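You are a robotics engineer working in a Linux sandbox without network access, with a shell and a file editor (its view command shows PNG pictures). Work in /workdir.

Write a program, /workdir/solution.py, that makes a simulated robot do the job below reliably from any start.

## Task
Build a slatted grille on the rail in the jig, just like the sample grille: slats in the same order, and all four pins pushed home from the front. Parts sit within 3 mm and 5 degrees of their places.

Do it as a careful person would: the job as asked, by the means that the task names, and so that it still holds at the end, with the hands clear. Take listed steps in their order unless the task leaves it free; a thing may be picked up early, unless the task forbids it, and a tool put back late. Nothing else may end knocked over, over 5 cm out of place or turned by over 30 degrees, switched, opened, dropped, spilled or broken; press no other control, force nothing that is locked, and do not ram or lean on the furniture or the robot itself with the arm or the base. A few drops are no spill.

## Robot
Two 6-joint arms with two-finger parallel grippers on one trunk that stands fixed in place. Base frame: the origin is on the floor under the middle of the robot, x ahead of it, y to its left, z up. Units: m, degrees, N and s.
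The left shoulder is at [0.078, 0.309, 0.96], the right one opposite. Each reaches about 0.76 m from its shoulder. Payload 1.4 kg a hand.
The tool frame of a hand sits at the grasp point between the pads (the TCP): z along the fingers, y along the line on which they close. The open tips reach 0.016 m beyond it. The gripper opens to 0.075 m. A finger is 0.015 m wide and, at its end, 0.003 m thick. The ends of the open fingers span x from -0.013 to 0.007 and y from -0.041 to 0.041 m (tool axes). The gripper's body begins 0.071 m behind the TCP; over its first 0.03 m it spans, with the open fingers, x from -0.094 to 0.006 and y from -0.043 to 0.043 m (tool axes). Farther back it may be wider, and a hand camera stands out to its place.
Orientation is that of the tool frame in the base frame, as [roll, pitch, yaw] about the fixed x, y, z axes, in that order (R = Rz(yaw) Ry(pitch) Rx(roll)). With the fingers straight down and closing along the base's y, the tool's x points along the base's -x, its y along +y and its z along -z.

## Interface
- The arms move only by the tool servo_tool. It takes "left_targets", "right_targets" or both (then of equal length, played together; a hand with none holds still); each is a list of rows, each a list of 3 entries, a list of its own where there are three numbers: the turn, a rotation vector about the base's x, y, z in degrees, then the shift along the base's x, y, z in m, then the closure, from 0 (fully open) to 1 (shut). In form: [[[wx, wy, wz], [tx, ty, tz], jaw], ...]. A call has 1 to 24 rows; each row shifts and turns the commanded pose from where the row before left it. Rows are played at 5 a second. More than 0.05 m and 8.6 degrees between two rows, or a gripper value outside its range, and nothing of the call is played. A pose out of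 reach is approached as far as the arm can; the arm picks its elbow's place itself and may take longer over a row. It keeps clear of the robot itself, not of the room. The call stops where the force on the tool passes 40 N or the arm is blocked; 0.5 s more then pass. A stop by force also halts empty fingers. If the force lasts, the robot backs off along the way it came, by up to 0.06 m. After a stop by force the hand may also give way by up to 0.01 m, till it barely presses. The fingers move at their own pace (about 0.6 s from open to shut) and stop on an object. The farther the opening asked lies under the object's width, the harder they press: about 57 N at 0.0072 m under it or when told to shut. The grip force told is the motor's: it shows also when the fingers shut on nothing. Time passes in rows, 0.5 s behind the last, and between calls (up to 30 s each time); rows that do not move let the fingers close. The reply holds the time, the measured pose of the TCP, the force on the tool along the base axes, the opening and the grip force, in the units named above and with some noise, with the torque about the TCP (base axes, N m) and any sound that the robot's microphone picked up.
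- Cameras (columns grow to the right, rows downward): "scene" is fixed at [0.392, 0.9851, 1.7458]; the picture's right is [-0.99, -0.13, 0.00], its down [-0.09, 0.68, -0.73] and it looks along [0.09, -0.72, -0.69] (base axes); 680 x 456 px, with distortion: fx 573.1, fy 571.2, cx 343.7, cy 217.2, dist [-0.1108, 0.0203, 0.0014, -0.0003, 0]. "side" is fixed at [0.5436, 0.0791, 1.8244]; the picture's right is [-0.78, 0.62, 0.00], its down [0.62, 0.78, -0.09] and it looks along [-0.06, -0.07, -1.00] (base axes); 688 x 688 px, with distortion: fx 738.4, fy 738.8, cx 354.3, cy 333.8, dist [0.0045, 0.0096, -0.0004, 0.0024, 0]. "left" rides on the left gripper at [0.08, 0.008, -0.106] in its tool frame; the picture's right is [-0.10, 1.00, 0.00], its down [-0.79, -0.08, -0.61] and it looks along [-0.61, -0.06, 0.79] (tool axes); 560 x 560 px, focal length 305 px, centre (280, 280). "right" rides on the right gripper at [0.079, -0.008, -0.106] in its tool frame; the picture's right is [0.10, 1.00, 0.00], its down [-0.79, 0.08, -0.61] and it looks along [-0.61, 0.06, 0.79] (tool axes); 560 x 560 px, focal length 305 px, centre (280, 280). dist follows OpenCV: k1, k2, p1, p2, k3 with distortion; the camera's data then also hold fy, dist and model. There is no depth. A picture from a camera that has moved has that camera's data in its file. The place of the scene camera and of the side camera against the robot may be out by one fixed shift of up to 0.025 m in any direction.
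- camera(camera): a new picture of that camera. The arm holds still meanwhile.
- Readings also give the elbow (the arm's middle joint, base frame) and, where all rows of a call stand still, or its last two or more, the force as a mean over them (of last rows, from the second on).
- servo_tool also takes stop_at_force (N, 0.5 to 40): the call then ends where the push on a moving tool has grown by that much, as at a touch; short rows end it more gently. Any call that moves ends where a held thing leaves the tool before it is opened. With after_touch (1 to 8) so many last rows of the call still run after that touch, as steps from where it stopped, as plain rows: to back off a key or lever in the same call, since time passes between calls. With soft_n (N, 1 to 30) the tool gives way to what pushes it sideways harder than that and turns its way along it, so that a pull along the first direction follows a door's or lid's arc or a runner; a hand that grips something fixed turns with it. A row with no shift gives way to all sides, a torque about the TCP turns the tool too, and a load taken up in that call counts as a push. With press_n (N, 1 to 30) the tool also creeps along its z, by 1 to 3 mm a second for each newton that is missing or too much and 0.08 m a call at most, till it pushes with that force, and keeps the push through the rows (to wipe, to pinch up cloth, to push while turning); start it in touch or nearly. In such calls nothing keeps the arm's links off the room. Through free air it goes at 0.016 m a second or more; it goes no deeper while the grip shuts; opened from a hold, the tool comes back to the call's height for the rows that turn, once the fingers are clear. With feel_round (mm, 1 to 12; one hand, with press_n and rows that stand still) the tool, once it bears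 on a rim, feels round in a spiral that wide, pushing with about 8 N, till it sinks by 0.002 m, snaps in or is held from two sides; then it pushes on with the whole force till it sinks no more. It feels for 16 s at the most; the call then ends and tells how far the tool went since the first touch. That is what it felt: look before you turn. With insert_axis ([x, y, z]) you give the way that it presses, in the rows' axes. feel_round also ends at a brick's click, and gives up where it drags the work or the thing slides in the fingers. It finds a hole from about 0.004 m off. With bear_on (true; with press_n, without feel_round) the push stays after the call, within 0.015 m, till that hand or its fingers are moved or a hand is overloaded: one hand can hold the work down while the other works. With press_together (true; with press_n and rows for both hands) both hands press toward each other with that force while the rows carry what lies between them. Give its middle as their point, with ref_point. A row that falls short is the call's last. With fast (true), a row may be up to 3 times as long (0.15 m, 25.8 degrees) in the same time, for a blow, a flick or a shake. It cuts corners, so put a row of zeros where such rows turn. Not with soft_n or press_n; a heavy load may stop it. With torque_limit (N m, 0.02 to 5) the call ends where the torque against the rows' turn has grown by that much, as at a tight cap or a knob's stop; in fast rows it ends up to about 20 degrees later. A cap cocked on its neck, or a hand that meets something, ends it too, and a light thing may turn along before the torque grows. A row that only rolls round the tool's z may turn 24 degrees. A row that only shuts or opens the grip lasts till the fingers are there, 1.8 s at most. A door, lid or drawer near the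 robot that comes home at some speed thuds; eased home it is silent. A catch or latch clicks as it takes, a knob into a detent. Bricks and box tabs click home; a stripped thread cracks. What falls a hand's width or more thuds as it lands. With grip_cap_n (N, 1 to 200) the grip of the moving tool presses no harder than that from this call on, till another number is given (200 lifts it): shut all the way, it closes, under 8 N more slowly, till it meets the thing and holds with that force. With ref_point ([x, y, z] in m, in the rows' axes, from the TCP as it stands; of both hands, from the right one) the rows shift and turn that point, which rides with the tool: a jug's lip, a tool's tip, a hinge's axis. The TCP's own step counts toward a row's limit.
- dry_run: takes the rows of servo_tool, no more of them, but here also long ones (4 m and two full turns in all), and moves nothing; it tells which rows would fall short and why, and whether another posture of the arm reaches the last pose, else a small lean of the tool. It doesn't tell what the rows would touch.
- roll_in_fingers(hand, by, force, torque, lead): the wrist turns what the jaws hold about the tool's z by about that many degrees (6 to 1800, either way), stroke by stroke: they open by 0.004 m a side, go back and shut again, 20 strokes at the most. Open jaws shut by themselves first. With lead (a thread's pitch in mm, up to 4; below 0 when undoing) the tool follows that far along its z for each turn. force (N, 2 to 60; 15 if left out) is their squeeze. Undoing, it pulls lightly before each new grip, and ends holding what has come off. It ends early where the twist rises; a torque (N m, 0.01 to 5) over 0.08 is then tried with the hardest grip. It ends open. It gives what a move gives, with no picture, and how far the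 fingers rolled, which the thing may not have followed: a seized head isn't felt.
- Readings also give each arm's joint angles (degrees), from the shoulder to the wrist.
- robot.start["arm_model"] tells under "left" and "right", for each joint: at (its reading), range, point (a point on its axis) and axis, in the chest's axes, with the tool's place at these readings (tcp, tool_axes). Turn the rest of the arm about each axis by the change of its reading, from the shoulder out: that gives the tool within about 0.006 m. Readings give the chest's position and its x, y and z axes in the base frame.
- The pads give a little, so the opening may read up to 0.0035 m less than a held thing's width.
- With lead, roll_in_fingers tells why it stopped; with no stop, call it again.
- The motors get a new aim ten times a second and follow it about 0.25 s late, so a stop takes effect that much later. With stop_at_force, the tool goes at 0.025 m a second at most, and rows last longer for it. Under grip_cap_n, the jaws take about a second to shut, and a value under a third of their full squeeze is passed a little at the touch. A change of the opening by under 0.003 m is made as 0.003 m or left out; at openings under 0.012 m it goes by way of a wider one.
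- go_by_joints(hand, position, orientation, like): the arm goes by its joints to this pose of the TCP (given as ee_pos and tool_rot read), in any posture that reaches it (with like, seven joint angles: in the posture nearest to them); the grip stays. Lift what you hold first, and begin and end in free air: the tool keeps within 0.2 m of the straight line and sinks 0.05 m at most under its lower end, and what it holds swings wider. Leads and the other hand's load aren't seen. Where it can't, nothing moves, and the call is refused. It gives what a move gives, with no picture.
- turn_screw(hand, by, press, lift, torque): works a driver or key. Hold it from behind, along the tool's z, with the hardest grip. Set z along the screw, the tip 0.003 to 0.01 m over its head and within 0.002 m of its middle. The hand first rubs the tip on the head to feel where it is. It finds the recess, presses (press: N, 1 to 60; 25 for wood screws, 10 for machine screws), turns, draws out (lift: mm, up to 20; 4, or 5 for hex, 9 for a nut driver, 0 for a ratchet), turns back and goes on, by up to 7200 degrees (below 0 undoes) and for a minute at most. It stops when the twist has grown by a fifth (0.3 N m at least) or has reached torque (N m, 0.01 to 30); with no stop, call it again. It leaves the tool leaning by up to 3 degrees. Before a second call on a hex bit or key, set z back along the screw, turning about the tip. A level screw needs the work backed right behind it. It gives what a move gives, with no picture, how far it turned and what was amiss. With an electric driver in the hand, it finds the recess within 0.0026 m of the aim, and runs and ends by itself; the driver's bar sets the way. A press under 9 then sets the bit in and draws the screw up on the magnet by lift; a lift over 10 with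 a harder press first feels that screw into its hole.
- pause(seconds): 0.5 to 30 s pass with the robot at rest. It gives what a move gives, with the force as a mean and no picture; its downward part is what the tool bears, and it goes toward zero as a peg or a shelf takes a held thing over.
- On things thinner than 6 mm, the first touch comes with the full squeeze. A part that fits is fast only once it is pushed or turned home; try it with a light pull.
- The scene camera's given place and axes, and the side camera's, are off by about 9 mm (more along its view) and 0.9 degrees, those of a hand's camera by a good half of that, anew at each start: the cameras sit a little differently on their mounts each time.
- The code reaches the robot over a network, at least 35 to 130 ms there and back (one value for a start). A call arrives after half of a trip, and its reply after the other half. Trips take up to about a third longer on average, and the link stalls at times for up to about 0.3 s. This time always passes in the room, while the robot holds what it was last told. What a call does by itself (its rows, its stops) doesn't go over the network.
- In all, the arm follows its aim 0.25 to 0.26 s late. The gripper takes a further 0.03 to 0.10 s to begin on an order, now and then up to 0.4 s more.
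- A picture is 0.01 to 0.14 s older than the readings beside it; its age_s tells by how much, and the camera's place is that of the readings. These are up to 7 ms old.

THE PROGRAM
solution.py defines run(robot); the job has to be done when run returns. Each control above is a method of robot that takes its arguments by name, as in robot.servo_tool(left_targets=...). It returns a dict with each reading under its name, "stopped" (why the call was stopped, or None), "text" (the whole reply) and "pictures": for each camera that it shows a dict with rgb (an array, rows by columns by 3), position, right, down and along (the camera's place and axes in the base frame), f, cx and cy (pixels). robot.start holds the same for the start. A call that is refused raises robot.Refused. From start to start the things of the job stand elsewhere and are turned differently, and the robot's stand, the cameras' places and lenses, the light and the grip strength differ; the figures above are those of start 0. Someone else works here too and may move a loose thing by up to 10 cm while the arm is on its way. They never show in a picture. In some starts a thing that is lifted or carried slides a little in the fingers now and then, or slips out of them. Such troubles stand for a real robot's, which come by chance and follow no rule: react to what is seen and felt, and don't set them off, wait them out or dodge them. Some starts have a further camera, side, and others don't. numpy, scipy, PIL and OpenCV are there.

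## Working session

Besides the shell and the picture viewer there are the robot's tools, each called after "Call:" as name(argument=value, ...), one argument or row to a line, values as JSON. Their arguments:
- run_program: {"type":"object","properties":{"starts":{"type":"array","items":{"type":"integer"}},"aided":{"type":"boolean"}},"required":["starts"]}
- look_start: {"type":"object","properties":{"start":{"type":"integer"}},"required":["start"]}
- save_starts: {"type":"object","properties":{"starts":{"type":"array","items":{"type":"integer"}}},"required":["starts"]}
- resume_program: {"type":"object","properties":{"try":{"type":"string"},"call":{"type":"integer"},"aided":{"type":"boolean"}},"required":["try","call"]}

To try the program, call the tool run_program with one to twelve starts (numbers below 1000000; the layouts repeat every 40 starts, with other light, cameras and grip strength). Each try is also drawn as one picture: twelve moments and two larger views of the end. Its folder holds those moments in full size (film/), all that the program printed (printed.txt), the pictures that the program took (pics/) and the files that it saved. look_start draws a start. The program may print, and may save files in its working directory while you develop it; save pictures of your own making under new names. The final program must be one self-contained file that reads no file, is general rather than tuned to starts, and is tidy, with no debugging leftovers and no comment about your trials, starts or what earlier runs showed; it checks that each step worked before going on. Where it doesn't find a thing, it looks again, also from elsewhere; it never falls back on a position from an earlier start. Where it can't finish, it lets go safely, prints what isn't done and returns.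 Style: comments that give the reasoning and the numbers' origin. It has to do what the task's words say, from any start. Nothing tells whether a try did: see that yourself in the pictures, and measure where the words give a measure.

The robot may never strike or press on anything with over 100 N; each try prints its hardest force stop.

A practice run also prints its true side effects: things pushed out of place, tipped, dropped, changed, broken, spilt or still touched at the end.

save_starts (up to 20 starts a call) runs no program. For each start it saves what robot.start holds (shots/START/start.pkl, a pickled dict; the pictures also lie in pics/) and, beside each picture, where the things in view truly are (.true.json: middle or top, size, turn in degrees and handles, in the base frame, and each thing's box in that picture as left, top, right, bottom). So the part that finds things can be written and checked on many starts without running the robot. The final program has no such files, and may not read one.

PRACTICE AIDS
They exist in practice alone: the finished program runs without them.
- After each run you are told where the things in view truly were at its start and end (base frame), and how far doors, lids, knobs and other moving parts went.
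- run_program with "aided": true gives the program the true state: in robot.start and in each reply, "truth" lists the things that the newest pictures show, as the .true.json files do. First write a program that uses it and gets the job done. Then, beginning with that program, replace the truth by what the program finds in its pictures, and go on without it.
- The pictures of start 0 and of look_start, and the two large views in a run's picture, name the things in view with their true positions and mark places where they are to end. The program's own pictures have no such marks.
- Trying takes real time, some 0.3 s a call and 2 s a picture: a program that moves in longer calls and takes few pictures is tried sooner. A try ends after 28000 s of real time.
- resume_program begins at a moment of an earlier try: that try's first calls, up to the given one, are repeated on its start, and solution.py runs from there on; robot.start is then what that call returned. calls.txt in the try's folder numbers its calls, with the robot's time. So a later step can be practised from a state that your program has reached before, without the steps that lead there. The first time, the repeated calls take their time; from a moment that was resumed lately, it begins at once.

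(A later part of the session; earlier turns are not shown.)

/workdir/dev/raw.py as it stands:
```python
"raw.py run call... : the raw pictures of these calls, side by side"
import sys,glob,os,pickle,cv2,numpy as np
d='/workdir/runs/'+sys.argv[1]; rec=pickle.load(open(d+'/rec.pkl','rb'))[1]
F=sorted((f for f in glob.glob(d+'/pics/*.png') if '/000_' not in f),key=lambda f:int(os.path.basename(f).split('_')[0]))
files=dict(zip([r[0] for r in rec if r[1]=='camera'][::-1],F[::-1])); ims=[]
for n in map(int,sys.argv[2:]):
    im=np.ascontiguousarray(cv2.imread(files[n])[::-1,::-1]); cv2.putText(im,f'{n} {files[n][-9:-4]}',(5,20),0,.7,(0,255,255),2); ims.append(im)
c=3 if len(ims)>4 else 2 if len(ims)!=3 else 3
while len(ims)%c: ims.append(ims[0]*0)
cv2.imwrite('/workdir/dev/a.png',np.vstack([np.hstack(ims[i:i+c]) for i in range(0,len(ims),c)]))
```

```bash
cd /workdir && ./rg 045_start322 884 992 220
```

```text
[884] pic l cam [-0. -0. -0.1 0. -0. 0. ] ji:0.86 st:0.90 tora:1.00 besl:1.00 besl:0.97 besl:0.90 besl:1.00 besl:1.00 whsl:0.99 whsl:0.92 whsl:1.00 whsl:0.98 wasl:1.00 wasl:0.92 pi:0.98
[884] pic r cam [ 0.1 -0.1 -0. 0. -0. 0. ] ji:0.89 st:0.93 besl:1.00 besl:0.69 whsl:0.99 whsl:0.96 wasl:1.00 pi:0.76
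[884] RUB 3 [12.5 -0.4 -0.5] [12.5 -0.4 -0.5] [12.5 -0.3 -0.1]
[885] mv l 1 t=1816 err [-1.9 0.6 0.4] F [0.6, 0.2, 0.7] w 11.4 54.7 
[886] mv l 1 t=1817 err [-2.2 0.1 0.8] F [0.5, -0.2, 0.7] w 19.5 0.0 
[887] mv l 2 t=1818 err [-2.4 0.6 -0.8] F [-0.2, 0.1, -1.6] w 19.5 0.0 
[888] mv l 7 t=1820 err [-1.5 2.3 -2. ] F [-1.6, 0.3, 1.2] w 19.5 0.1 
[889] mv l 1 t=1821 err [-1.8 1.5 -1.3] F [0.6, -0.3, -2.3] w 0.0 42.4 
[890] pic l cam [ 0.4 -0. 0.7 -0.1 0.1 0. ] ji:0.90 st:0.87 st:1.00 tora:1.00 besl:1.00 besl:0.99 besl:1.00 besl:1.00 besl:0.84 whsl:1.00 whsl:1.00 whsl:1.00 whsl:1.00 wasl:1.00 wasl:0.99 pi:0.99 pi:1.00
[891] pic r cam [ 0.2 -0.1 -0. 0. -0. 0. ] ji:0.89 st:0.88 besl:0.99 besl:0.75 whsl:0.98 whsl:0.93 wasl:1.00 pi:0.83
[891] PROUD pin 0.86 [[-5.1, -0.7, -1.0]]
[891] PUSH left 3.0 [ 0.89 -0.03 -0.45] [-46. -63. 129. -31. 38. -59.]
[892] mv l 5 t=1824 err [-2. -0.4 1.7] F [-0.7, 1.5, 4.4] w 0.0 42.3 
[893] pic l cam [ 0.1 -0. 0.6 -0.1 0.1 -0. ] ji:0.93 st:0.89 tora:1.00 besl:1.00 besl:0.99 besl:1.00 besl:1.00 besl:0.98 whsl:0.99 whsl:1.00 whsl:0.99 whsl:0.99 wasl:1.00 wasl:0.91 pi:0.94 pi:0.68
[894] mv l 11 t=1828 err [-1.8 0.8 0.1] F [0.2, 0.2, -1.0] w 0.0 42.1 
[894] settle [-2.1 0.4 0. ]
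[895] mv l 9 t=1830 err [-1.7 0.8 -1.2] F [-0.5, -0.1, 2.4] w 0.0 42.1 
[895] settle [-0.4 0.5 -1.2]
[896] mv l 7 t=1832 err [-4.8 -1. 2.8] F [-4.3, 0.4, 4.1] w 0.0 42.3 
[897] mv l 9 t=1835 err [-4.6 -1.5 2.9] F [-5.2, 1.9, 3.1] w 0.0 42.9 
[897] PUSHED [-3.3 -1.6 2.8]
[898] mv l 7 t=1837 err [-0.2 0.1 -1.2] F [1.2, 0.0, -1.1] w 0.0 42.4 
[899] mv l 2 t=1838 err [-0.3 -0.4 -2.6] F [1.5, -0.6, -0.6] w 0.0 42.1 
[900] pic l cam [ 0.3 -0.4 0.2 0. 0. 0. ] ji:0.94 st:1.00 tora:1.00 besl:1.00 besl:1.00 besl:1.00 besl:1.00 besl:0.94 whsl:1.00 whsl:1.00 whsl:1.00 whsl:0.99 wasl:0.98 wasl:0.98 pi:1.00 pi:0.76
[901] pic r cam [ 0.2 0. 0. 0. -0. 0. ] ji:0.88 st:1.00 besl:1.00 besl:0.73 whsl:1.00 whsl:0.97 wasl:1.00 pi:0.91
[901] PROUD pin 0.93 [[-1.5, -0.9, -0.4]]
[901] SET pin
[901] CHECKPOINT part
[901] PICK pin left 5.1 [ 0. -3.8 16.6 -113.4 -113.4 -25.1] [-16. -29. 57. 66. 34. 73.]
[902] mv l 24 t=1851 err [-0.7 -0.2 3. ] F [-8.4, 3.7, 1.7] w 27.9 0.1 
[903] mv l 3 t=1852 err [ 0.3 -0.6 3. ] F [1.2, -0.7, 0.2] w 27.9 0.1 
[904] pic l cam [ 0.8 -1.2 -0.2 0.1 0.2 -0. ] pi:0.97
[905] mv l 14 t=1856 err [-1.3 0.9 -0.9] F [2.0, -1.4, -0.6] w 27.9 0.0 
[905] settle [-1.7 -0.1 -1.1]
[906] mv l 9 t=1859 err [-0.4 1.1 -0.6] F [5.9, -2.9, -1.8] w 27.9 0.0 
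[906] settle [0.6 1.1 0. ]
[907] mv l 1 t=1860 err [-0.6 0.2 -0.9] F [0.8, 0.0, 0.6] w 11.4 55.4 
[908] mv l 7 t=1862 err [-2.1 0.9 -6.2] F [1.5, -0.6, -0.9] w 11.4 54.4 
[909] pic l cam [ 0.1 -2. 0.4 0.1 0. -0.1] pi:0.91
[909] HELD left 0 2.4
[910] mv r 21 t=1867 err [ 0.3 0.5 -1.4] F [-3.1, -1.5, -4.7] w 5.1 0.1 
[911] mv l 24 t=1876 err [-3.1 -1.3 1.7] F [4.1, -9.6, 1.2] w 11.4 55.2 
[912] mv l 11 t=1879 err [-2.7 -1.8 1.5] F [-0.3, -1.4, 4.0] w 11.4 55.3 
[912] view right cost 6.8
[913] mv r 11 t=1884 err [-1.8 -1.8 2.4] F [-5.8, 2.1, 1.6] w 5.1 0.1 
[915] pic l cam [-0.8 -0.6 -1.3 0.1 -0.2 0. ] ji:0.92 st:0.99 besl:1.00 besl:1.00 whsl:1.00 wasl:1.00 pi:0.86 pi:0.90
[915] pic r cam [-0.6 0.2 -0. 0. -0.1 0.1] ji:0.88 st:0.86 besl:1.00 whsl:0.99 wasl:1.00 pi:0.77
[916] mv l 12 t=1889 err [-1.4 0.8 -1.6] F [0.0, 0.9, -0.4] w 11.4 55.0 
[916] settle [-0.3 1.6 -1.4]
[917] mv l 9 t=1892 err [-1. 1.1 -2.9] F [-3.2, 4.2, 2.6] w 11.4 55.1 
[917] settle [-0.8 0.2 -2.1]
[918] mv l 9 t=1894 err [-0.5 1.4 -0.4] F [0.7, 0.7, -2.6] w 11.4 55.0 
[918] settle [0.1 0.3 1.7]
[920] pic l cam [-0.2 -0.5 -0.5 0.1 -0. 0. ] ji:0.86 st:0.97 st:1.00 besl:1.00 besl:1.00 whsl:0.99 wasl:1.00 pi:0.97
[920] pic r cam [ 0.1 -0.1 0. 0. -0. -0. ] ji:0.87 st:0.92 besl:0.98 whsl:0.98 wasl:1.00 pi:0.80
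[920] AIM [-8. -0.2 0.7] [-8. -0.2 0.7]
[921] mv l 9 t=1898 err [-1. -0.2 -2.7] F [-0.4, -1.4, 0.8] w 11.4 55.2 
[921] settle [ 0.1 -1. -0.4]
[922] mv l 24 t=1904 err [-2.5 0.7 -8.4] F [1.5, -1.8, -2.4] w 11.4 55.2 
[923] mv l 22 t=1908 err [-5.1 0.9 -7.1] F [1.1, -1.2, 1.0] w 11.4 54.8 
[925] pic l cam [-0.1 -0.4 -0.4 0.1 -0.1 0. ] ji:0.86 st:0.27 st:0.94 besl:0.98 besl:1.00 whsl:0.95 wasl:1.00 pi:0.98
[925] pic r cam [ 0.1 0. 0.1 0. -0. 0. ] ji:0.88 st:0.89 besl:0.87 whsl:0.71 wasl:1.00 pi:0.93
[925] RUB 0 [ 2.8 1. -0.9] [ 2.8 1. -0.9] [ 2.8 1.2 -0.6]
[926] mv l 24 t=1916 err [-2. 3.4 -5.7] F [3.5, -3.8, -5.7] w 11.4 54.5 
[927] mv l 22 t=1921 err [-3.9 0.3 -2.4] F [1.8, -0.9, -1.4] w 11.4 55.6 
[929] pic l cam [ 0.1 -0.1 -0. 0. -0. -0. ] ji:0.89 st:0.92 besl:1.00 whsl:0.97 wasl:1.00 pi:0.90
[929] pic r cam [ 0.1 -0. 0.1 0. -0. -0. ] ji:0.92 st:0.67 besl:0.82 whsl:0.52 wasl:1.00 pi:0.53
[929] RUB 1 [10.3 -0.6 -0.8] [10.3 -0.6 -0.8] [10.3 -0.5 -0.7]
[930] mv l 2 t=1924 err [-1.8 0.8 -2.8] F [1.7, -1.0, -0.5] w 11.4 55.7 
[931] mv l 1 t=1924 err [-2.3 0.5 -2.3] F [0.8, 0.0, -0.3] w 19.5 0.0 
[932] mv l 1 t=1925 err [-2.5 0.4 -3. ] F [0.8, 0.0, -0.2] w 19.5 0.1 
[933] mv l 7 t=1927 err [-2.2 1.3 -6.1] F [2.2, -3.0, -1.4] w 19.5 0.0 
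[934] mv l 1 t=1928 err [-0.8 2.6 -6. ] F [-0.4, 1.9, -3.4] w 0.0 37.0 
[935] pic l cam [ 0.1 -0.4 -0.1 0. -0. 0. ] ji:0.92 st:0.97 st:1.00 besl:1.00 whsl:1.00 pi:0.88
[936] pic r cam [0.2 0.1 0. 0. 0. 0. ] ji:0.87 st:0.88 besl:1.00 whsl:0.99 wasl:1.00 pi:0.62
[936] confirm pin 0.57 0.52 [ 0.2 -0.3 -0.1 7.3 4. -0.5]
[936] PROUD pin 0.6 [[-0.9, -1.0, -0.1]]
[936] view left cost 0.9
[937] mv l 11 t=1933 err [-1.6 2.1 -6.5] F [1.4, -2.1, -3.2] w 6.0 0.0 
[938] pic l cam [ 1.3 -1.6 -0.9 0.3 0.1 0. ] ji:0.91 st:0.93 tora:1.00 besl:1.00 besl:0.95 besl:0.94 besl:0.98 besl:1.00 whsl:0.98 whsl:0.85 whsl:1.00 whsl:0.99 wasl:0.97 wasl:0.98 pi:1.00 pi:0.70
[938] confirm pin 0.64 0.78 [ 0.3 0.9 11. -1.5 3.9 -16.6]
[938] PROUD pin 0.68 [[1.9, 1.1, -1.2]]
[938] view right cost 0.7
[939] mv r 3 t=1936 err [-0.6 1.4 0.2] F [5.5, -1.3, -2.8] w 5.1 0.1 
[940] pic r cam [-0.1 -0.6 -0.1 0.1 -0. -0.1] ji:0.88 st:0.90 besl:1.00 whsl:0.98 pi:0.64
[940] confirm pin 0.59 0.78 [-0.2 1.7 7.1 0.6 2.4 17.1]
[940] pic r cam [-0. -0. -0.1 0. 0. 0. ] ji:0.92 st:0.84 besl:1.00 whsl:0.99 pi:0.84
[940] PROUD pin 0.82 [[-7.7, -2.2, 0.2]]
[940] PUSH left 5.0 [ 0.85 -0.34 -0.41] [-57. -48. 102. -26. 32. -52.]
[941] mv l 11 t=1940 err [-3.9 -0.2 2.1] F [-1.1, 1.0, 1.7] w 0.0 42.5 
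[942] pic l cam [-1.6 -0.9 -1.6 0.1 -0.3 -0. ] ji:0.91 st:1.00 besl:1.00 whsl:1.00 pi:1.00 pi:0.88
[943] mv l 12 t=1944 err [-0.5 0.5 -1. ] F [-0.7, 0.4, -0.2] w 0.0 42.4 
[943] settle [ 1.2 1.9 -1. ]
[944] mv l 9 t=1947 err [-1.2 0.6 -1.6] F [-1.0, 0.0, -0.6] w 0.0 42.3 
[944] settle [-1.9 -0.5 -1. ]
[945] mv l 9 t=1949 err [-0.6 0.5 -0.1] F [0.4, -0.7, 0.1] w 0.0 42.2 
[945] settle [-0.1 -0.3 1.1]
[946] mv l 8 t=1951 err [-2.9 -3.4 4.5] F [-3.2, 3.1, 3.0] w 0.0 42.0 
[947] mv l 9 t=1954 err [ 3. -2.2 7.1] F [1.0, -0.4, 0.7] w 0.0 42.3 
[947] PUSHED [ 3.4 -3.1 8.3]
[948] mv l 8 t=1956 err [ 0.6 0. -2.9] F [2.1, -3.5, -2.3] w 0.0 42.5 
[949] mv l 2 t=1957 err [-0.2 1.4 -3.6] F [0.5, -1.5, -0.6] w 0.0 42.3 
[950] pic l cam [-0.6 -0.8 -1.1 0.1 -0.2 0. ] ji:0.89 st:1.00 st:1.00 besl:1.00 whsl:1.00 pi:1.00
[951] pic r cam [ 0.3 -0.2 0.1 0. 0. -0. ] ji:0.87 st:0.98 besl:1.00 whsl:0.98 pi:0.51
[951] confirm pin 0.47 0.6 [0. 1.5 7.8 1.1 3.4 9.4]
[951] PROUD pin 0.49 [[-1.2, -1.0, -0.9]]
[951] view left cost 0.8
[952] mv l 14 t=1963 err [ 0.6 2.5 -6. ] F [-2.2, 6.1, 0.3] w 6.0 0.1 
[953] pic l cam [ 1.1 -1.6 -0.7 0.2 0.1 0. ] ji:0.91 st:0.89 tora:0.96 besl:0.97 besl:0.94 besl:1.00 besl:1.00 besl:1.00 whsl:1.00 whsl:1.00 whsl:0.93 whsl:0.96 wasl:0.97 wasl:1.00 pi:0.48 pi:0.69
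[953] confirm pin 0.64 0.72 [ 0.1 -0. -0. -0.2 -0.5 -0.1]
[953] PROUD pin 0.67 [[2.2, 2.0, -1.7]]
[953] view right cost 1.1
[954] mv r 8 t=1967 err [-1.6 0.2 -2. ] F [2.3, 0.2, -3.4] w 5.1 0.1 
[955] pic r cam [-1.2 -0.2 -0.4 0. -0.2 0.1] ji:0.93 st:0.96 besl:1.00 besl:0.98 whsl:0.97 wasl:1.00 pi:0.54
[955] confirm pin 0.5 0.72 [ 1.2 -1.1 9. -11.6 -9.3 -8. ]
[955] pic r cam [-0. -0. -0. -0. -0. 0.] ji:0.94 st:0.95 besl:1.00 besl:0.98 whsl:0.98 wasl:1.00 pi:0.84
[955] PROUD pin 0.82 [[-9.5, -0.8, -1.3]]
[955] PUSH left 4.9 [ 0.87 -0.28 -0.39] [-59. -47. 102. -26. 37. -61.]
[956] mv l 15 t=1973 err [-1.4 -4.7 5.4] F [0.0, -1.0, 1.2] w 0.0 42.5 
[957] pic l cam [-0.9 -0.8 -1.7 0.2 -0.2 -0. ] ji:0.90 st:1.00 besl:1.00 whsl:1.00 pi:1.00 pi:0.30
[958] mv l 12 t=1977 err [-0. -0. -1.] F [0.1, -0.5, -0.4] w 0.0 42.7 
[958] settle [ 1.4 1.2 -1. ]
[959] mv l 9 t=1979 err [0.6 0.5 0.4] F [-0.4, 0.5, -0.2] w 0.0 42.6 
[959] settle [-0.3 -0.2 1. ]
[960] mv l 9 t=1982 err [-1.6 -1.1 3.6] F [-0.9, 0.1, 1.8] w 0.0 42.7 
[961] mv l 9 t=1984 err [ 4.4 -0.8 7.5] F [0.1, 0.9, 0.2] w 0.0 42.1 
[961] PUSHED [ 3.5 -1.6 8.1]
[962] mv l 9 t=1987 err [ 1.2 1.8 -3.8] F [1.5, 0.1, -2.4] w 0.0 42.1 
[963] mv l 2 t=1988 err [ 1.7 1. -3.4] F [2.5, -1.7, -1.5] w 0.0 42.0 
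[964] pic l cam [ 0.7 -0.5 0.4 0. 0. 0.1] ji:0.86 st:0.97 besl:1.00 whsl:1.00 pi:0.89
[965] pic r cam [-0. -0. 0. 0. -0. 0.] ji:0.90 st:0.96 besl:1.00 besl:1.00 whsl:0.92 wasl:0.99 pi:0.47
[965] confirm pin 0.47 0.65 [ 1.5 -1.8 11.1 -0.1 -2.7 2.9]
[965] pic l cam [ 0. -0. 0. -0. 0. 0.] ji:0.86 st:1.00 besl:1.00 whsl:1.00 pi:0.85 pi:0.66
[965] pic r cam [ 0. -0. 0. -0. -0. -0.] ji:0.91 st:0.95 besl:1.00 besl:1.00 whsl:0.92 wasl:0.99 pi:0.70
[965] PROUD pin 0.68 [[-12.5, -1.9, -1.4]]
[965] PUSH left 3.7 [ 0.87 -0.24 -0.42] [-59. -47. 102. -21. 39. -78.]
[966] mv l 4 t=1992 err [ 1.8 3. -3.6] F [-1.3, 2.3, -0.6] w 0.0 42.8 
[967] pic l cam [ 0.3 -0.4 0.3 0. 0. 0. ] ji:0.95 st:0.76 tora:1.00 besl:0.76 besl:1.00 whsl:0.82 wasl:1.00 pi:1.00 pi:0.60
[968] mv l 11 t=1996 err [-0.3 0.1 1. ] F [0.0, 0.8, 0.3] w 0.0 42.1 
[968] settle [-0.4 -0. 1.1]
[969] mv l 10 t=1998 err [ 0. -1.7 4.7] F [-0.2, -1.0, -1.0] w 0.0 41.9 
[970] mv l 9 t=2001 err [ 3.5 -0.1 5.8] F [0.0, -0.3, 0.1] w 0.0 42.5 
[970] PUSHED [ 3.4 -0.2 5.8]
[971] mv l 10 t=2004 err [ 1.3 -0.8 -1.1] F [1.0, -2.0, -2.0] w 0.0 42.2 
[972] mv l 2 t=2004 err [ 1.8 -1.4 -0.9] F [2.5, -3.2, -2.7] w 0.0 42.0 
[973] pic l cam [ 0.4 -0.3 -0.2 0. 0. 0. ] ji:0.95 st:0.71 tora:0.90 whsl:0.94 pi:0.98 pi:0.92
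[974] pic r cam [-0. 0.2 0.1 -0. -0. 0. ] ji:0.92 st:0.95 besl:1.00 besl:0.98 whsl:0.88 wasl:0.99 pi:0.40
[974] confirm pin 0.53 0.66 [ 1.3 -2.8 10.6 -8.2 -7.6 -3.3]
[974] PROUD pin 0.55 [[-2.4, 0.3, -1.2]]
[974] view left cost 0.8
[975] mv l 13 t=2010 err [-0.4 0.6 -2.6] F [-0.2, -1.4, -2.1] w 6.0 0.1 
[976] pic l cam [-1. -0.5 -0.8 0.1 -0.1 -0. ] ji:0.91 st:0.94 tora:1.00 besl:0.98 besl:0.95 besl:1.00 besl:0.98 besl:1.00 whsl:0.99 whsl:1.00 whsl:0.96 whsl:0.96 wasl:0.97 wasl:1.00 pi:0.75
[976] confirm pin 0.7 0.83 [ 1.7 2.7 7.4 -16.7 -0.7 -3.6]
[976] PROUD pin 0.73 [[-7.8, 1.3, -1.8]]
[976] PUSH left 4.6 [ 0.91 -0.12 -0.41] [-61. -46. 95. -13. 47. -72.]
[977] mv l 12 t=2014 err [ 1. -0.4 4.9] F [-0.6, 2.6, 1.9] w 0.0 42.5 
[978] pic l cam [ 0.1 -0.4 0.7 -0. 0. -0. ] ji:0.90 st:0.55 st:1.00 besl:1.00 whsl:1.00 pi:0.91 pi:0.87
[979] mv l 11 t=2017 err [-0.3 -0.2 -0.4] F [0.2, 0.5, 0.3] w 0.0 42.6 
[979] settle [-0.7 -0.4 -0.4]
[980] mv l 8 t=2020 err [-0.2 -2.3 5.6] F [-2.6, 2.2, 3.0] w 0.0 42.1 
[981] mv l 11 t=2022 err [ 3.5 -0.9 6.9] F [0.4, 1.3, 1.8] w 0.0 42.4 
[981] PUSHED [ 3.4 -1. 6.9]
[982] mv l 8 t=2025 err [ 1.8 -0.3 0.1] F [3.8, -7.2, -4.7] w 0.0 42.0 
[983] mv l 2 t=2026 err [ 0.5 -1.3 -2. ] F [1.5, -1.4, -1.2] w 0.0 42.5 
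[984] pic l cam [ 0.6 -0.4 0.4 0. 0. 0.1] ji:0.88 st:0.56 besl:1.00 whsl:1.00 pi:0.93 pi:0.82
[985] pic r cam [-0. 0.1 0.1 0. -0. 0. ] ji:0.89 st:1.00 besl:1.00 besl:1.00 whsl:0.90 wasl:0.99 pi:0.47
[985] confirm pin 0.55 0.68 [ 1.8 -1.8 -11.2 0. -12.6 7.5]
[985] PROUD pin 0.57 [[-2.2, 0.2, -1.5]]
[985] view left cost 0.9
[986] mv l 12 t=2031 err [-1.9 0.4 -6.4] F [-3.0, 5.3, -0.4] w 6.0 0.1 
[987] pic l cam [-0.8 -0.6 -0.8 0.1 -0.1 -0.1] ji:0.94 st:0.94 besl:0.99 besl:0.96 besl:1.00 besl:0.98 besl:1.00 whsl:0.95 whsl:0.94 whsl:0.97 wasl:0.97 wasl:1.00 pi:0.85
[987] PROUD pin 0.83 [[-7.1, 0.8, -2.2]]
[987] TROUBLE the pin won't go home add>set_pin>leave>see_home
[987] CHECKPOINT trouble
[988] mv l 24 t=2038 err [ 0.5 -1.7 -1.8] F [-2.8, 3.1, -2.9] w 6.0 0.0 
[989] mv l 24 t=2043 err [ 0.6 -2.1 1.2] F [-4.9, 2.5, -4.3] w 6.0 0.0 
[990] mv l 23 t=2048 err [ 1.5 -0.9 2.1] F [-0.1, -1.4, -1.6] w 6.0 0.0 
[991] mv r 24 t=2054 err [ 0.8 1.4 -0.5] F [2.3, -2.3, 4.1] w 5.1 0.1 
[992] mv r 2 t=2055 err [-0. 0.5 -1.1] F [1.4, -0.4, 2.7] w 5.1 0.1 
[992] real 2520 cpu 367 MB 451 began 15:23
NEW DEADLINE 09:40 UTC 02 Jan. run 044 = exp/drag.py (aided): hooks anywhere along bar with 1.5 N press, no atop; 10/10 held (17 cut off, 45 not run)
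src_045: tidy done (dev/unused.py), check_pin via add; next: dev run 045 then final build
```

```bash
cd /workdir && ./py dev/raw.py 045_start322 942 950 953 957 976 987
```

```text
(no output)
```

View /workdir/dev/a.png

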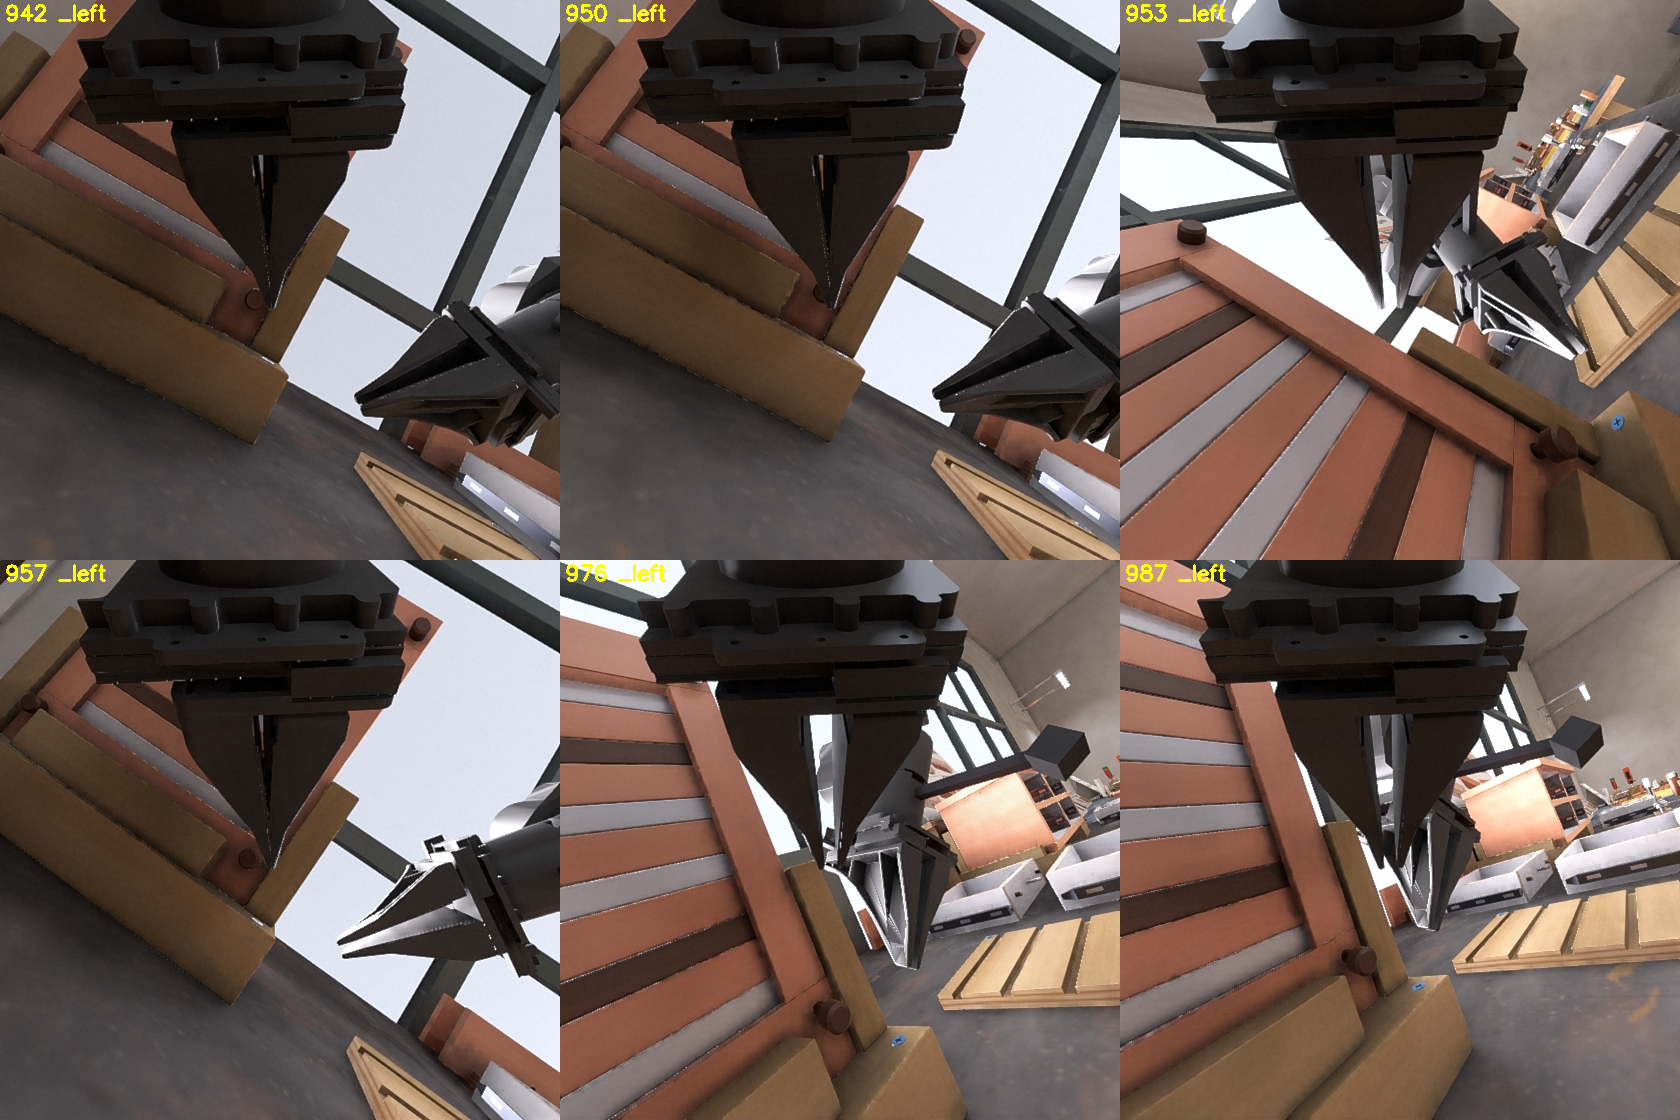

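```bash
cd /workdir && cat src/30_arm.py; grep -n "def fingertips" -A22 src/80_grasp.py; grep -n "def confirm" -A32 src/80_grasp.py
```

```text
# ----------------------------------------------------------------------------
# The arms: their shapes, their kinematics, and how they differ from their readings
# ----------------------------------------------------------------------------

TIP = np.array([(6.5, 0, 14.1), (-5.5, 0, 14.1)]) * MM  # the corners of a fingertip
PAD = 9 * MM * Z                                        # the middle of what it grips with


def finger_shape(side):
    """A finger in the tool frame of the shut hand: a wedge with its flat back to the camera.
    The outline of that back, (y, z) below, was measured in the pictures of both hands."""
    outline = [(1.4, 14.1), (6.1, -14.3), (21.4, -50.8), (23.1, -62)]
    far = [-5.5, -31.5, -82, -97]
    shape = Shape()
    for (y0, z0), (y1, z1), x0, x1 in zip(outline, outline[1:], far, far[1:]):
        shape.hull([(x, side * w, z) for y, z, back in ((y0, z0, x0), (y1, z1, x1))
                    for x in (6.5, back) for w in (0, y)], ROBOT)
        if z1 > -60:
            shape.line((6.5, side * y0, z0), (6.5, side * y1, z1), X, side * Y, ROBOT)
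    return shape.bulk((7, -96), (-side * 38, side * 24), (-62, -76), ROBOT).done()


def palm_shape():
    """The gripper's plate and motors, and the camera on its rod, in the tool frame."""
    shape = Shape().bulk((7, -96), 48, (-69, -98), ROBOT)
    return shape.hull([(x - 44, y, z) for x, y in ring(33, 8) for z in (-98, -200)], ROBOT).done()


FINGERS = {side: finger_shape(side) for side in (1, -1)}
PALM = palm_shape()
LENS = Shape().bulk((64, 106), 26, (-94, -138), ROBOT).bulk((-20, 70), 14, (-106, -126), ROBOT).done()
WRIST = Shape().bulk((-35, 40), 44, 38, ROBOT).bulk((10, 108), 35, (25, 85), ROBOT).done()
FOREARM, UPPER_ARM = (Shape().hull([(x, y, z) for y, z in ring(46, 8) for x in (start, 285)], ROBOT).done()
                      for start in (-45, 30))
FULL_OPENING = 75 * MM


def chain(root, lengths, q):
    """The six link frames. Each link runs along its x; all angles zero is stretched out ahead.
    The joints turn about z (shoulder), three times y, z (wrist) and x (roll)."""
    frames, T = [], root
    for axis, length, angle in zip("zyyyzx", (0, *lengths, 0), q):
        c, s = math.cos(angle), math.sin(angle)
        if axis == "y":
            step = [[c, 0, s, length], [0, 1, 0, 0], [-s, 0, c, 0], [0, 0, 0, 1]]
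        elif axis == "z":
            step = [[c, -s, 0, length], [s, c, 0, 0], [0, 0, 1, 0], [0, 0, 0, 1]]
        else:
            step = [[1, 0, 0, length], [0, c, -s, 0], [0, s, c, 0], [0, 0, 0, 1]]
        T = T @ np.array(step)
        frames.append(T)
    return frames


def unchain(root, lengths, last):
    """The angles that put the last link at the given pose(s). Within the joints' ranges there
    is one answer; out of reach, the elbow comes out straight."""
    T = inv(root) @ last
    x, y, z = np.moveaxis(T[..., :3, 3], -1, 0)
    swing = np.arctan2(y, x)
    c, s = np.cos(swing)[..., None], np.sin(swing)[..., None]
    ahead, aside = c * T[..., 0, :3] + s * T[..., 1, :3], c * T[..., 1, :3] - s * T[..., 0, :3]
    pitch = np.arctan2(-T[..., 2, 0], ahead[..., 0])
    offset, upper, fore, wrist = lengths
    out, down = np.hypot(x, y) - offset - wrist * np.cos(pitch), -z - wrist * np.sin(pitch)
    elbow = np.arccos(np.clip((out ** 2 + down ** 2 - upper ** 2 - fore ** 2) / (2 * upper * fore), -1, 1))
    lift = np.arctan2(down, out) - np.arctan2(fore * np.sin(elbow), upper + fore * np.cos(elbow))
    return np.stack([swing, lift, elbow, pitch - lift - elbow, np.arcsin(np.clip(aside[..., 0], -1, 1)),
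                     np.arctan2(-aside[..., 2], aside[..., 1])], -1)


class Arm:
    """Joint angles q are always those of the readings; poses are the true ones unless they are
    called read. The difference is a table of errors, which the pictures keep improving."""

    OFFSET, SAG, FLOP, WANDER, PLAY, ROOT, MOUNT, JITTER = range(8)
    # What to expect of each row before the first picture, from calibrations of these arms.
    SPREAD = np.array([
        np.array([.5, .8, .8, 2.5, 2.5, 2.5]) * DEG,      # each joint's zero
        np.array([0, .015, .015, .1, .25, .3]) * DEG,     # its give per N m of gravity
        np.array([0, 0, 0, .05, .06, .06]) * DEG,         # its backlash, as gravity takes that up
        np.array([.03, .03, .03, .05, .05, .05]) * DEG,   # what is left, changing with the posture
        np.array([.13, .02, .02, .05, .05, .06]) * DEG,   # loose backlash, changing with any move
        np.r_[[6 * MM] * 3, [0.4 * DEG] * 3],             # where the arm is bolted on
        np.r_[4 * MM, 4 * MM, 7 * MM, [0.45 * DEG] * 3],  # the camera on its mount
        np.array([.25, .25, .25, 0, 0, .3]) * MM])        # each picture's own shift; last, the opening
    USUAL = np.zeros_like(SPREAD)
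    USUAL[[SAG, FLOP, ROOT]] = np.array([[0, .042, .03, .38, .55, .2], [0, 0, 0, .13, .1, .08],
                                         [0, 0, 0, 0, -0.9, 0]]) * DEG
    SURPRISE = np.array([.4, .4, .4, .8, .8, .8]) * DEG  # what is left at the worst
    EASY = np.array([0, -50, 80, 20, 0, 0]) * DEG       # the middle of the working postures
    STIFFNESS = np.array([80, 80, 80, 10, 10, 10])      # N m per radian, from the force readings
    LEVERS = np.array([0.6, 0.6, 0.45, 0.25, 0.2, 0.13])  # most that the hand moves per radian, m

    def __init__(self, name, start, belief):
        self.name, self.side = name, 1 if name == "left" else -1
        model = start["arm_model"][name]
        used = np.any(model["axis"], axis=1)
        axes, points = np.array(model["axis"])[used], np.add(model["point"], start["chest position"])[used]
        tool = from_axes(np.add(model["tcp"], start["chest position"]), model["tool_axes"])
        wrist = points[4] + axes[4] * np.dot(points[5] - points[4], axes[4])
        self.root = pose([*points[0, :2], points[1, 2]])
        self.lengths = np.linalg.norm(np.diff([self.root[:3, 3], *points[1:4], wrist], axis=0), axis=1)
        self.flange = spin(Y, 90) @ pose(-at(inv(tool), wrist))
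        self.q = self.angles(tool)
        signs = np.sign(np.sum(self.axes(chain(self.root, self.lengths, self.q)) * axes, 1))
        travel = (np.array(model["range"]) - np.array(model["at"])[:, None])[used] * DEG
        self.low, self.high = np.sort(self.q[:, None] + signs[:, None] * travel).T
        self.low[2] = 24 * DEG  # with the elbow straighter, the hand strays from its readings
        self.parked = np.array([self.side * 15, -115, 95, 75, 0, 0]) * DEG  # drawn back, high and aside
        self.command = self.first = self.read_pose(start)
        self.mount = inv(self.first) @ camera_pose(start["pictures"][name])
        self.sums = 0.1 * np.eye(3, 5)  # the normal equations of take_picture()
        self.width = self.opening = start[name + "_gripper_width"]
        self.held = None
        # How far the joints settle from their commands here, and how far those lie beyond, to push.
        self.droop = self.lean = np.zeros(6)
        self.belief = belief
        self.index = belief.add(self, self.SPREAD.size).reshape(self.SPREAD.shape)
        self.forget()

    def forget(self):
        self.state, self.sighted = self.USUAL.copy(), False
        self.belief.loosen(self.index.ravel(), np.diag(self.SPREAD.ravel() ** 2), keep=0)

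    def read_pose(self, reply):
        turn = Rotation.from_euler("xyz", reply[self.name + "_tool_rot"], degrees=True)
        return pose(reply[self.name + "_ee_pos"], turn.as_matrix())

    def angles(self, read):
        return unchain(self.root, self.lengths, read @ inv(self.flange))

    def as_read(self, q):
        return chain(self.root, self.lengths, q)[-1] @ self.flange

    @staticmethod
    def axes(frames):
        return np.array([T[:3, column] for T, column in zip(frames, (2, 1, 1, 1, 2, 0))])

    def factors(self, q):
        """What each row of joint errors is multiplied by. The gravity torques are those of
        links of 1.2 and 1 kg and a wrist and hand of 1.5 kg; only their proportions matter."""
        _, lift, elbow, bend, yaw, roll = np.moveaxis(q, -1, 0)
        pitch = lift + elbow + bend
        factors = np.ones(q.shape[:-1] + (5, 6))
        torque = factors[..., self.SAG, :]
        torque[..., 5] = 0.06 * (np.cos(pitch) * np.sin(roll) - np.sin(pitch) * np.sin(yaw) * np.cos(roll))
        torque[..., 4] = -0.5 * np.sin(pitch) * np.sin(yaw)
        torque[..., 3] = np.cos(pitch) * (1.07 + 0.5 * np.cos(yaw)) + 0.23 * np.sin(pitch)
        torque[..., 2] = torque[..., 3] + 5.1 * np.cos(lift + elbow)
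        torque[..., 1] = torque[..., 2] + 8.2 * np.cos(lift)
        factors[..., self.FLOP, :] = np.tanh(torque / 0.1)
        return factors

    def error(self, q):
        return np.sum(self.factors(q) * self.state[:5], -2)

    def build(self):
        return nudged(self.root, self.state[self.ROOT]), self.lengths

    def frames(self, q):
        return chain(*self.build(), q + self.error(q))

    def place(self, q=None):
        """The tool's true pose."""
        return self.frames(self.q if q is None else q)[-1] @ self.flange

    def aim(self):
        """The true pose that the tool was last sent to."""
        return self.place(self.angles(self.command) + self.droop - self.lean)

    def leaning(self, point, force):
        """How far the commands must lie beyond the joints for a force at a point."""
        frames = self.frames(self.q)
        levers = point - np.array(frames)[:, :3, 3]
        return np.sum(self.axes(frames) * np.cross(levers, force), 1) / self.STIFFNESS

    def solve(self, tool):
        """The angles for true pose(s) of the tool; see room() for whether they can be reached."""
        q = true = unchain(*self.build(), tool @ inv(self.flange))
        for _ in range(3):
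            q = true - self.error(q)
        return q

    def room(self, q):
        """The least angle left to a joint's end, by the readings or in truth."""
        true = q + self.error(q)
        return np.minimum(np.minimum(q, true) - self.low, self.high - np.maximum(q, true)).min(-1)

    def lens(self):
        """The camera's true pose in the tool frame."""
        return nudged(self.mount, self.state[self.MOUNT]) @ pose(self.state[self.JITTER, :3])

    def derivative(self, size):
        """The tool's twist by each unknown of the belief."""
        frames = self.frames(self.q)
        back = inv(frames[-1] @ self.flange)
        frames = [back @ T for T in frames]
        axes = self.axes(frames)
        joints = np.c_[np.cross([T[:3, 3] for T in frames], axes), axes].T
        own = np.zeros((6,) + self.state.shape)
        own[:, :5] = joints[:, None] * self.factors(self.q)
        own[:, self.ROOT] = adjoint(back @ self.build()[0])
        full = np.zeros((6, size))
        full[:, self.index] = own
        return full

    corrected = staticmethod(np.add)

    def take(self, reply):
        self.moved_to(self.read_pose(reply))
        self.width = reply[self.name + "_gripper_width"]

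    def take_picture(self, data):
        """The camera's place is a newer reading than the last reply's. But the replies are off it by a
        fixed shift and turn in the base frame, which the mount took in at the first pose; those are fitted."""
        read, last = camera_pose(data) @ inv(self.mount), self.as_read(self.q)
        effect = read[:3, :3] @ self.first[:3, :3].T - np.eye(3)
        self.sums = self.sums + effect.T @ np.c_[effect, (read - last)[:3, 3], rotvec(read[:3, :3] @ last[:3, :3].T)]
        shift, turn = np.transpose(effect @ np.linalg.solve(self.sums[:, :3], self.sums[:, 3:]))
        self.moved_to(pose(read[:3, 3] - shift, rot(-turn) @ read[:3, :3]))

    def moved_to(self, read):
        """Takes a new reading. What the error table doesn't model fades with the way gone."""
        q = self.angles(read)
        way = np.abs(q - self.q).max() / DEG
        for row, keep in ((self.WANDER, np.exp(-way / 40)), (self.PLAY, np.exp(-way)), (self.JITTER, 0)):
            self.state[row] *= keep
            self.belief.loosen(self.index[row], np.diag((1 - keep ** 2) * self.SPREAD[row] ** 2), keep)
        self.q = q

    def shapes(self, q, width):
        """From the fingers back to the upper arm."""
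        frames = self.frames(q)
        return hand_shapes(frames[-1] @ self.flange, width) \
            + [(WRIST, frames[3]), (FOREARM, frames[2]), (UPPER_ARM, frames[1])]

    def clearance(self, space, q, enough, width=None):
        """The arm's least gap to a space and to its own upper arm. Without a width for the
        fingers, the hand is taken as it is, with what it holds."""
        *shapes, (_, upper) = self.shapes(q, self.width if width is None else width)
        tool = shapes[2][1]
        if width is None and self.held:
            shapes.append((self.held.shape, tool @ self.held.state))
        return space.clearance(shapes, min(enough, UPPER_ARM.solids[0].distance(LENS.corners, inv(upper) @ tool)))


def hand_shapes(tool, width):
    return [(FINGERS[side], tool @ pose(Y * side * width / 2)) for side in (1, -1)] \
        + [(PALM, tool), (LENS, tool)]


def camera_pose(data):
    return from_axes(data["position"], [data["right"], data["down"], data["along"]])
275:    def fingertips(self, spot, way, count):
276-        """Many poses of a shut hand that points roughly along the way, with the leading corner of
277-        its tip at the spot. Gives them and their slants from the way."""
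278-        tools = poses(spot, Rotation.random(count, self.random).as_rotvec())
279-        tools = tools[tools[:, :3, 2] @ way > 0.35]
280-        corner = np.clip(4 * tools[:, :3, 0] @ way, -1, 1)
281-        tools = tools @ poses(np.outer(corner, TIP[1] - TIP[0]) / 2 - TIP.mean(0), np.zeros(3))
282-        return tools, np.arccos(tools[:, :3, 2] @ way)
283-
284-    @staticmethod
285-    def remoteness(arm, part, places):
286-        """How far off a bar's better end is for a grasp. Across the arm's way it needs a hand that
287-        points straight down, which reaches 0.11 m less far than one at 45 degrees. 0.4 m is near enough."""
288-        ends = (carried(places, np.outer((1, -1), Y) * (part.kind.half[1] - 0.02)) - arm.root[:3, 3]) * (1, 1, 0)
289-        across = np.abs(np.cross(unit(ends), places[:, None, :3, 1])[..., 2])
290-        return np.maximum((np.linalg.norm(ends, axis=2) + 0.11 * across).min(1), 0.4)
291-
292-    def drags(self, part, arm):
293-        """Some ways, drawn at random, to drag a bar over the bench with shut fingers that reach over its far
294-        edge. The best come first: (cost, arm, the tool's first and last pose, the bar's last pose)."""
295-        T, corners, half = part.place(), at(part.place(), part.shape.corners), part.kind.half
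296-        tools, slant = self.fingertips(np.zeros(3), -Z, 50000)
297-        # Far out, few of the hand's turns are within reach, so each of those is tried in many ways.
194:    def confirm(self, shots, part, slack, gain=0.15):
195-        """How well the shots show the part: where it was believed to be, or else within the slack if
196-        it fits better there by the gain. A fit alone may stick with one edge on the part's next one."""
197-        def agreement(unseen):
198-            seen = np.array([shot.seen[part] for shot in shots])
199-            return seen @ [shot.agreement[part] for shot in shots] / (seen.sum() + unseen)
200-
201-        if agreement(0.5) < 0.75 or any(shot.seen[part] > 3 and shot.agreement[part] < 0.92 - gain for shot in shots):
202-            was, scan = part.place(), Scan([self.freeze(shot, without=[part]) for shot in shots])
203-            twists = self.random.multivariate_normal(np.zeros(6), slack, 3000) * np.repeat([0.5, 1, 1], 1000)[:, None]
204-            tries = was @ poses(twists[:, :3], twists[:, 3:])
205-            starts = [was, *tries[np.argsort(-scan.outlined(part.shape, tries, 3 * MM))[:5]]]
206-            fits = [polish(shots, part.kind, T, slack / 4) for T in starts]
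207-            # Far off, a fit may do well only because much of the part would be hidden there.
208-            best, T = max(((score - 3 * norm((T - was)[:3, 3]), T) for T, score, _ in fits), key=lambda fit: fit[0])
209-            if best > max(0.55, agreement(1.5) + gain) or agreement(0.5) < 0.75: log("  confirm", part.kind.name, round(agreement(1.5), 2), round(best, 2), mmdeg(twist_between(was, T)))  #DBG
210-            if best > max(0.55, agreement(1.5) + gain):
211-                part.put(T, slack / 25, part.parent)
212-                for shot in shots:
213-                    self.learn(shot)
214-        return agreement(0.5)
215-
216-    def check_hold(self, arm, *shots):
217-        """Measures afresh how the part sits in the fingers, where it may have slid or turned.
218-        The shots are the other hand's; the hand's own camera sees little of a turn between the pads."""
219-        part = arm.held
220-        pads = inv(part.state) @ pose(PAD)
221-        creep, turn = (0.4, 3) if part.kind is PIN else (1, 1)
222-        part.loosen(doubt((creep, 0.2, creep), (0.5, turn, 0.5), pads))
223-        slack, gain = doubt((6, 0.5, 6), (1, 8, 1), pads), 0.1 if part.kind is PIN or not shots else 0.035
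224-        if self.confirm([self.look(arm), *map(self.learn, shots)], part, slack, gain) < 0.45:
225-            eye = self.view(at(part.place(), part.kind.rough.corners), 0.2, (-0.3, -arm.side, 0.7), 50, of=[part])
226-            if self.confirm([self.look(eye), self.look(arm)], part, 6 * slack) < 0.35:
```

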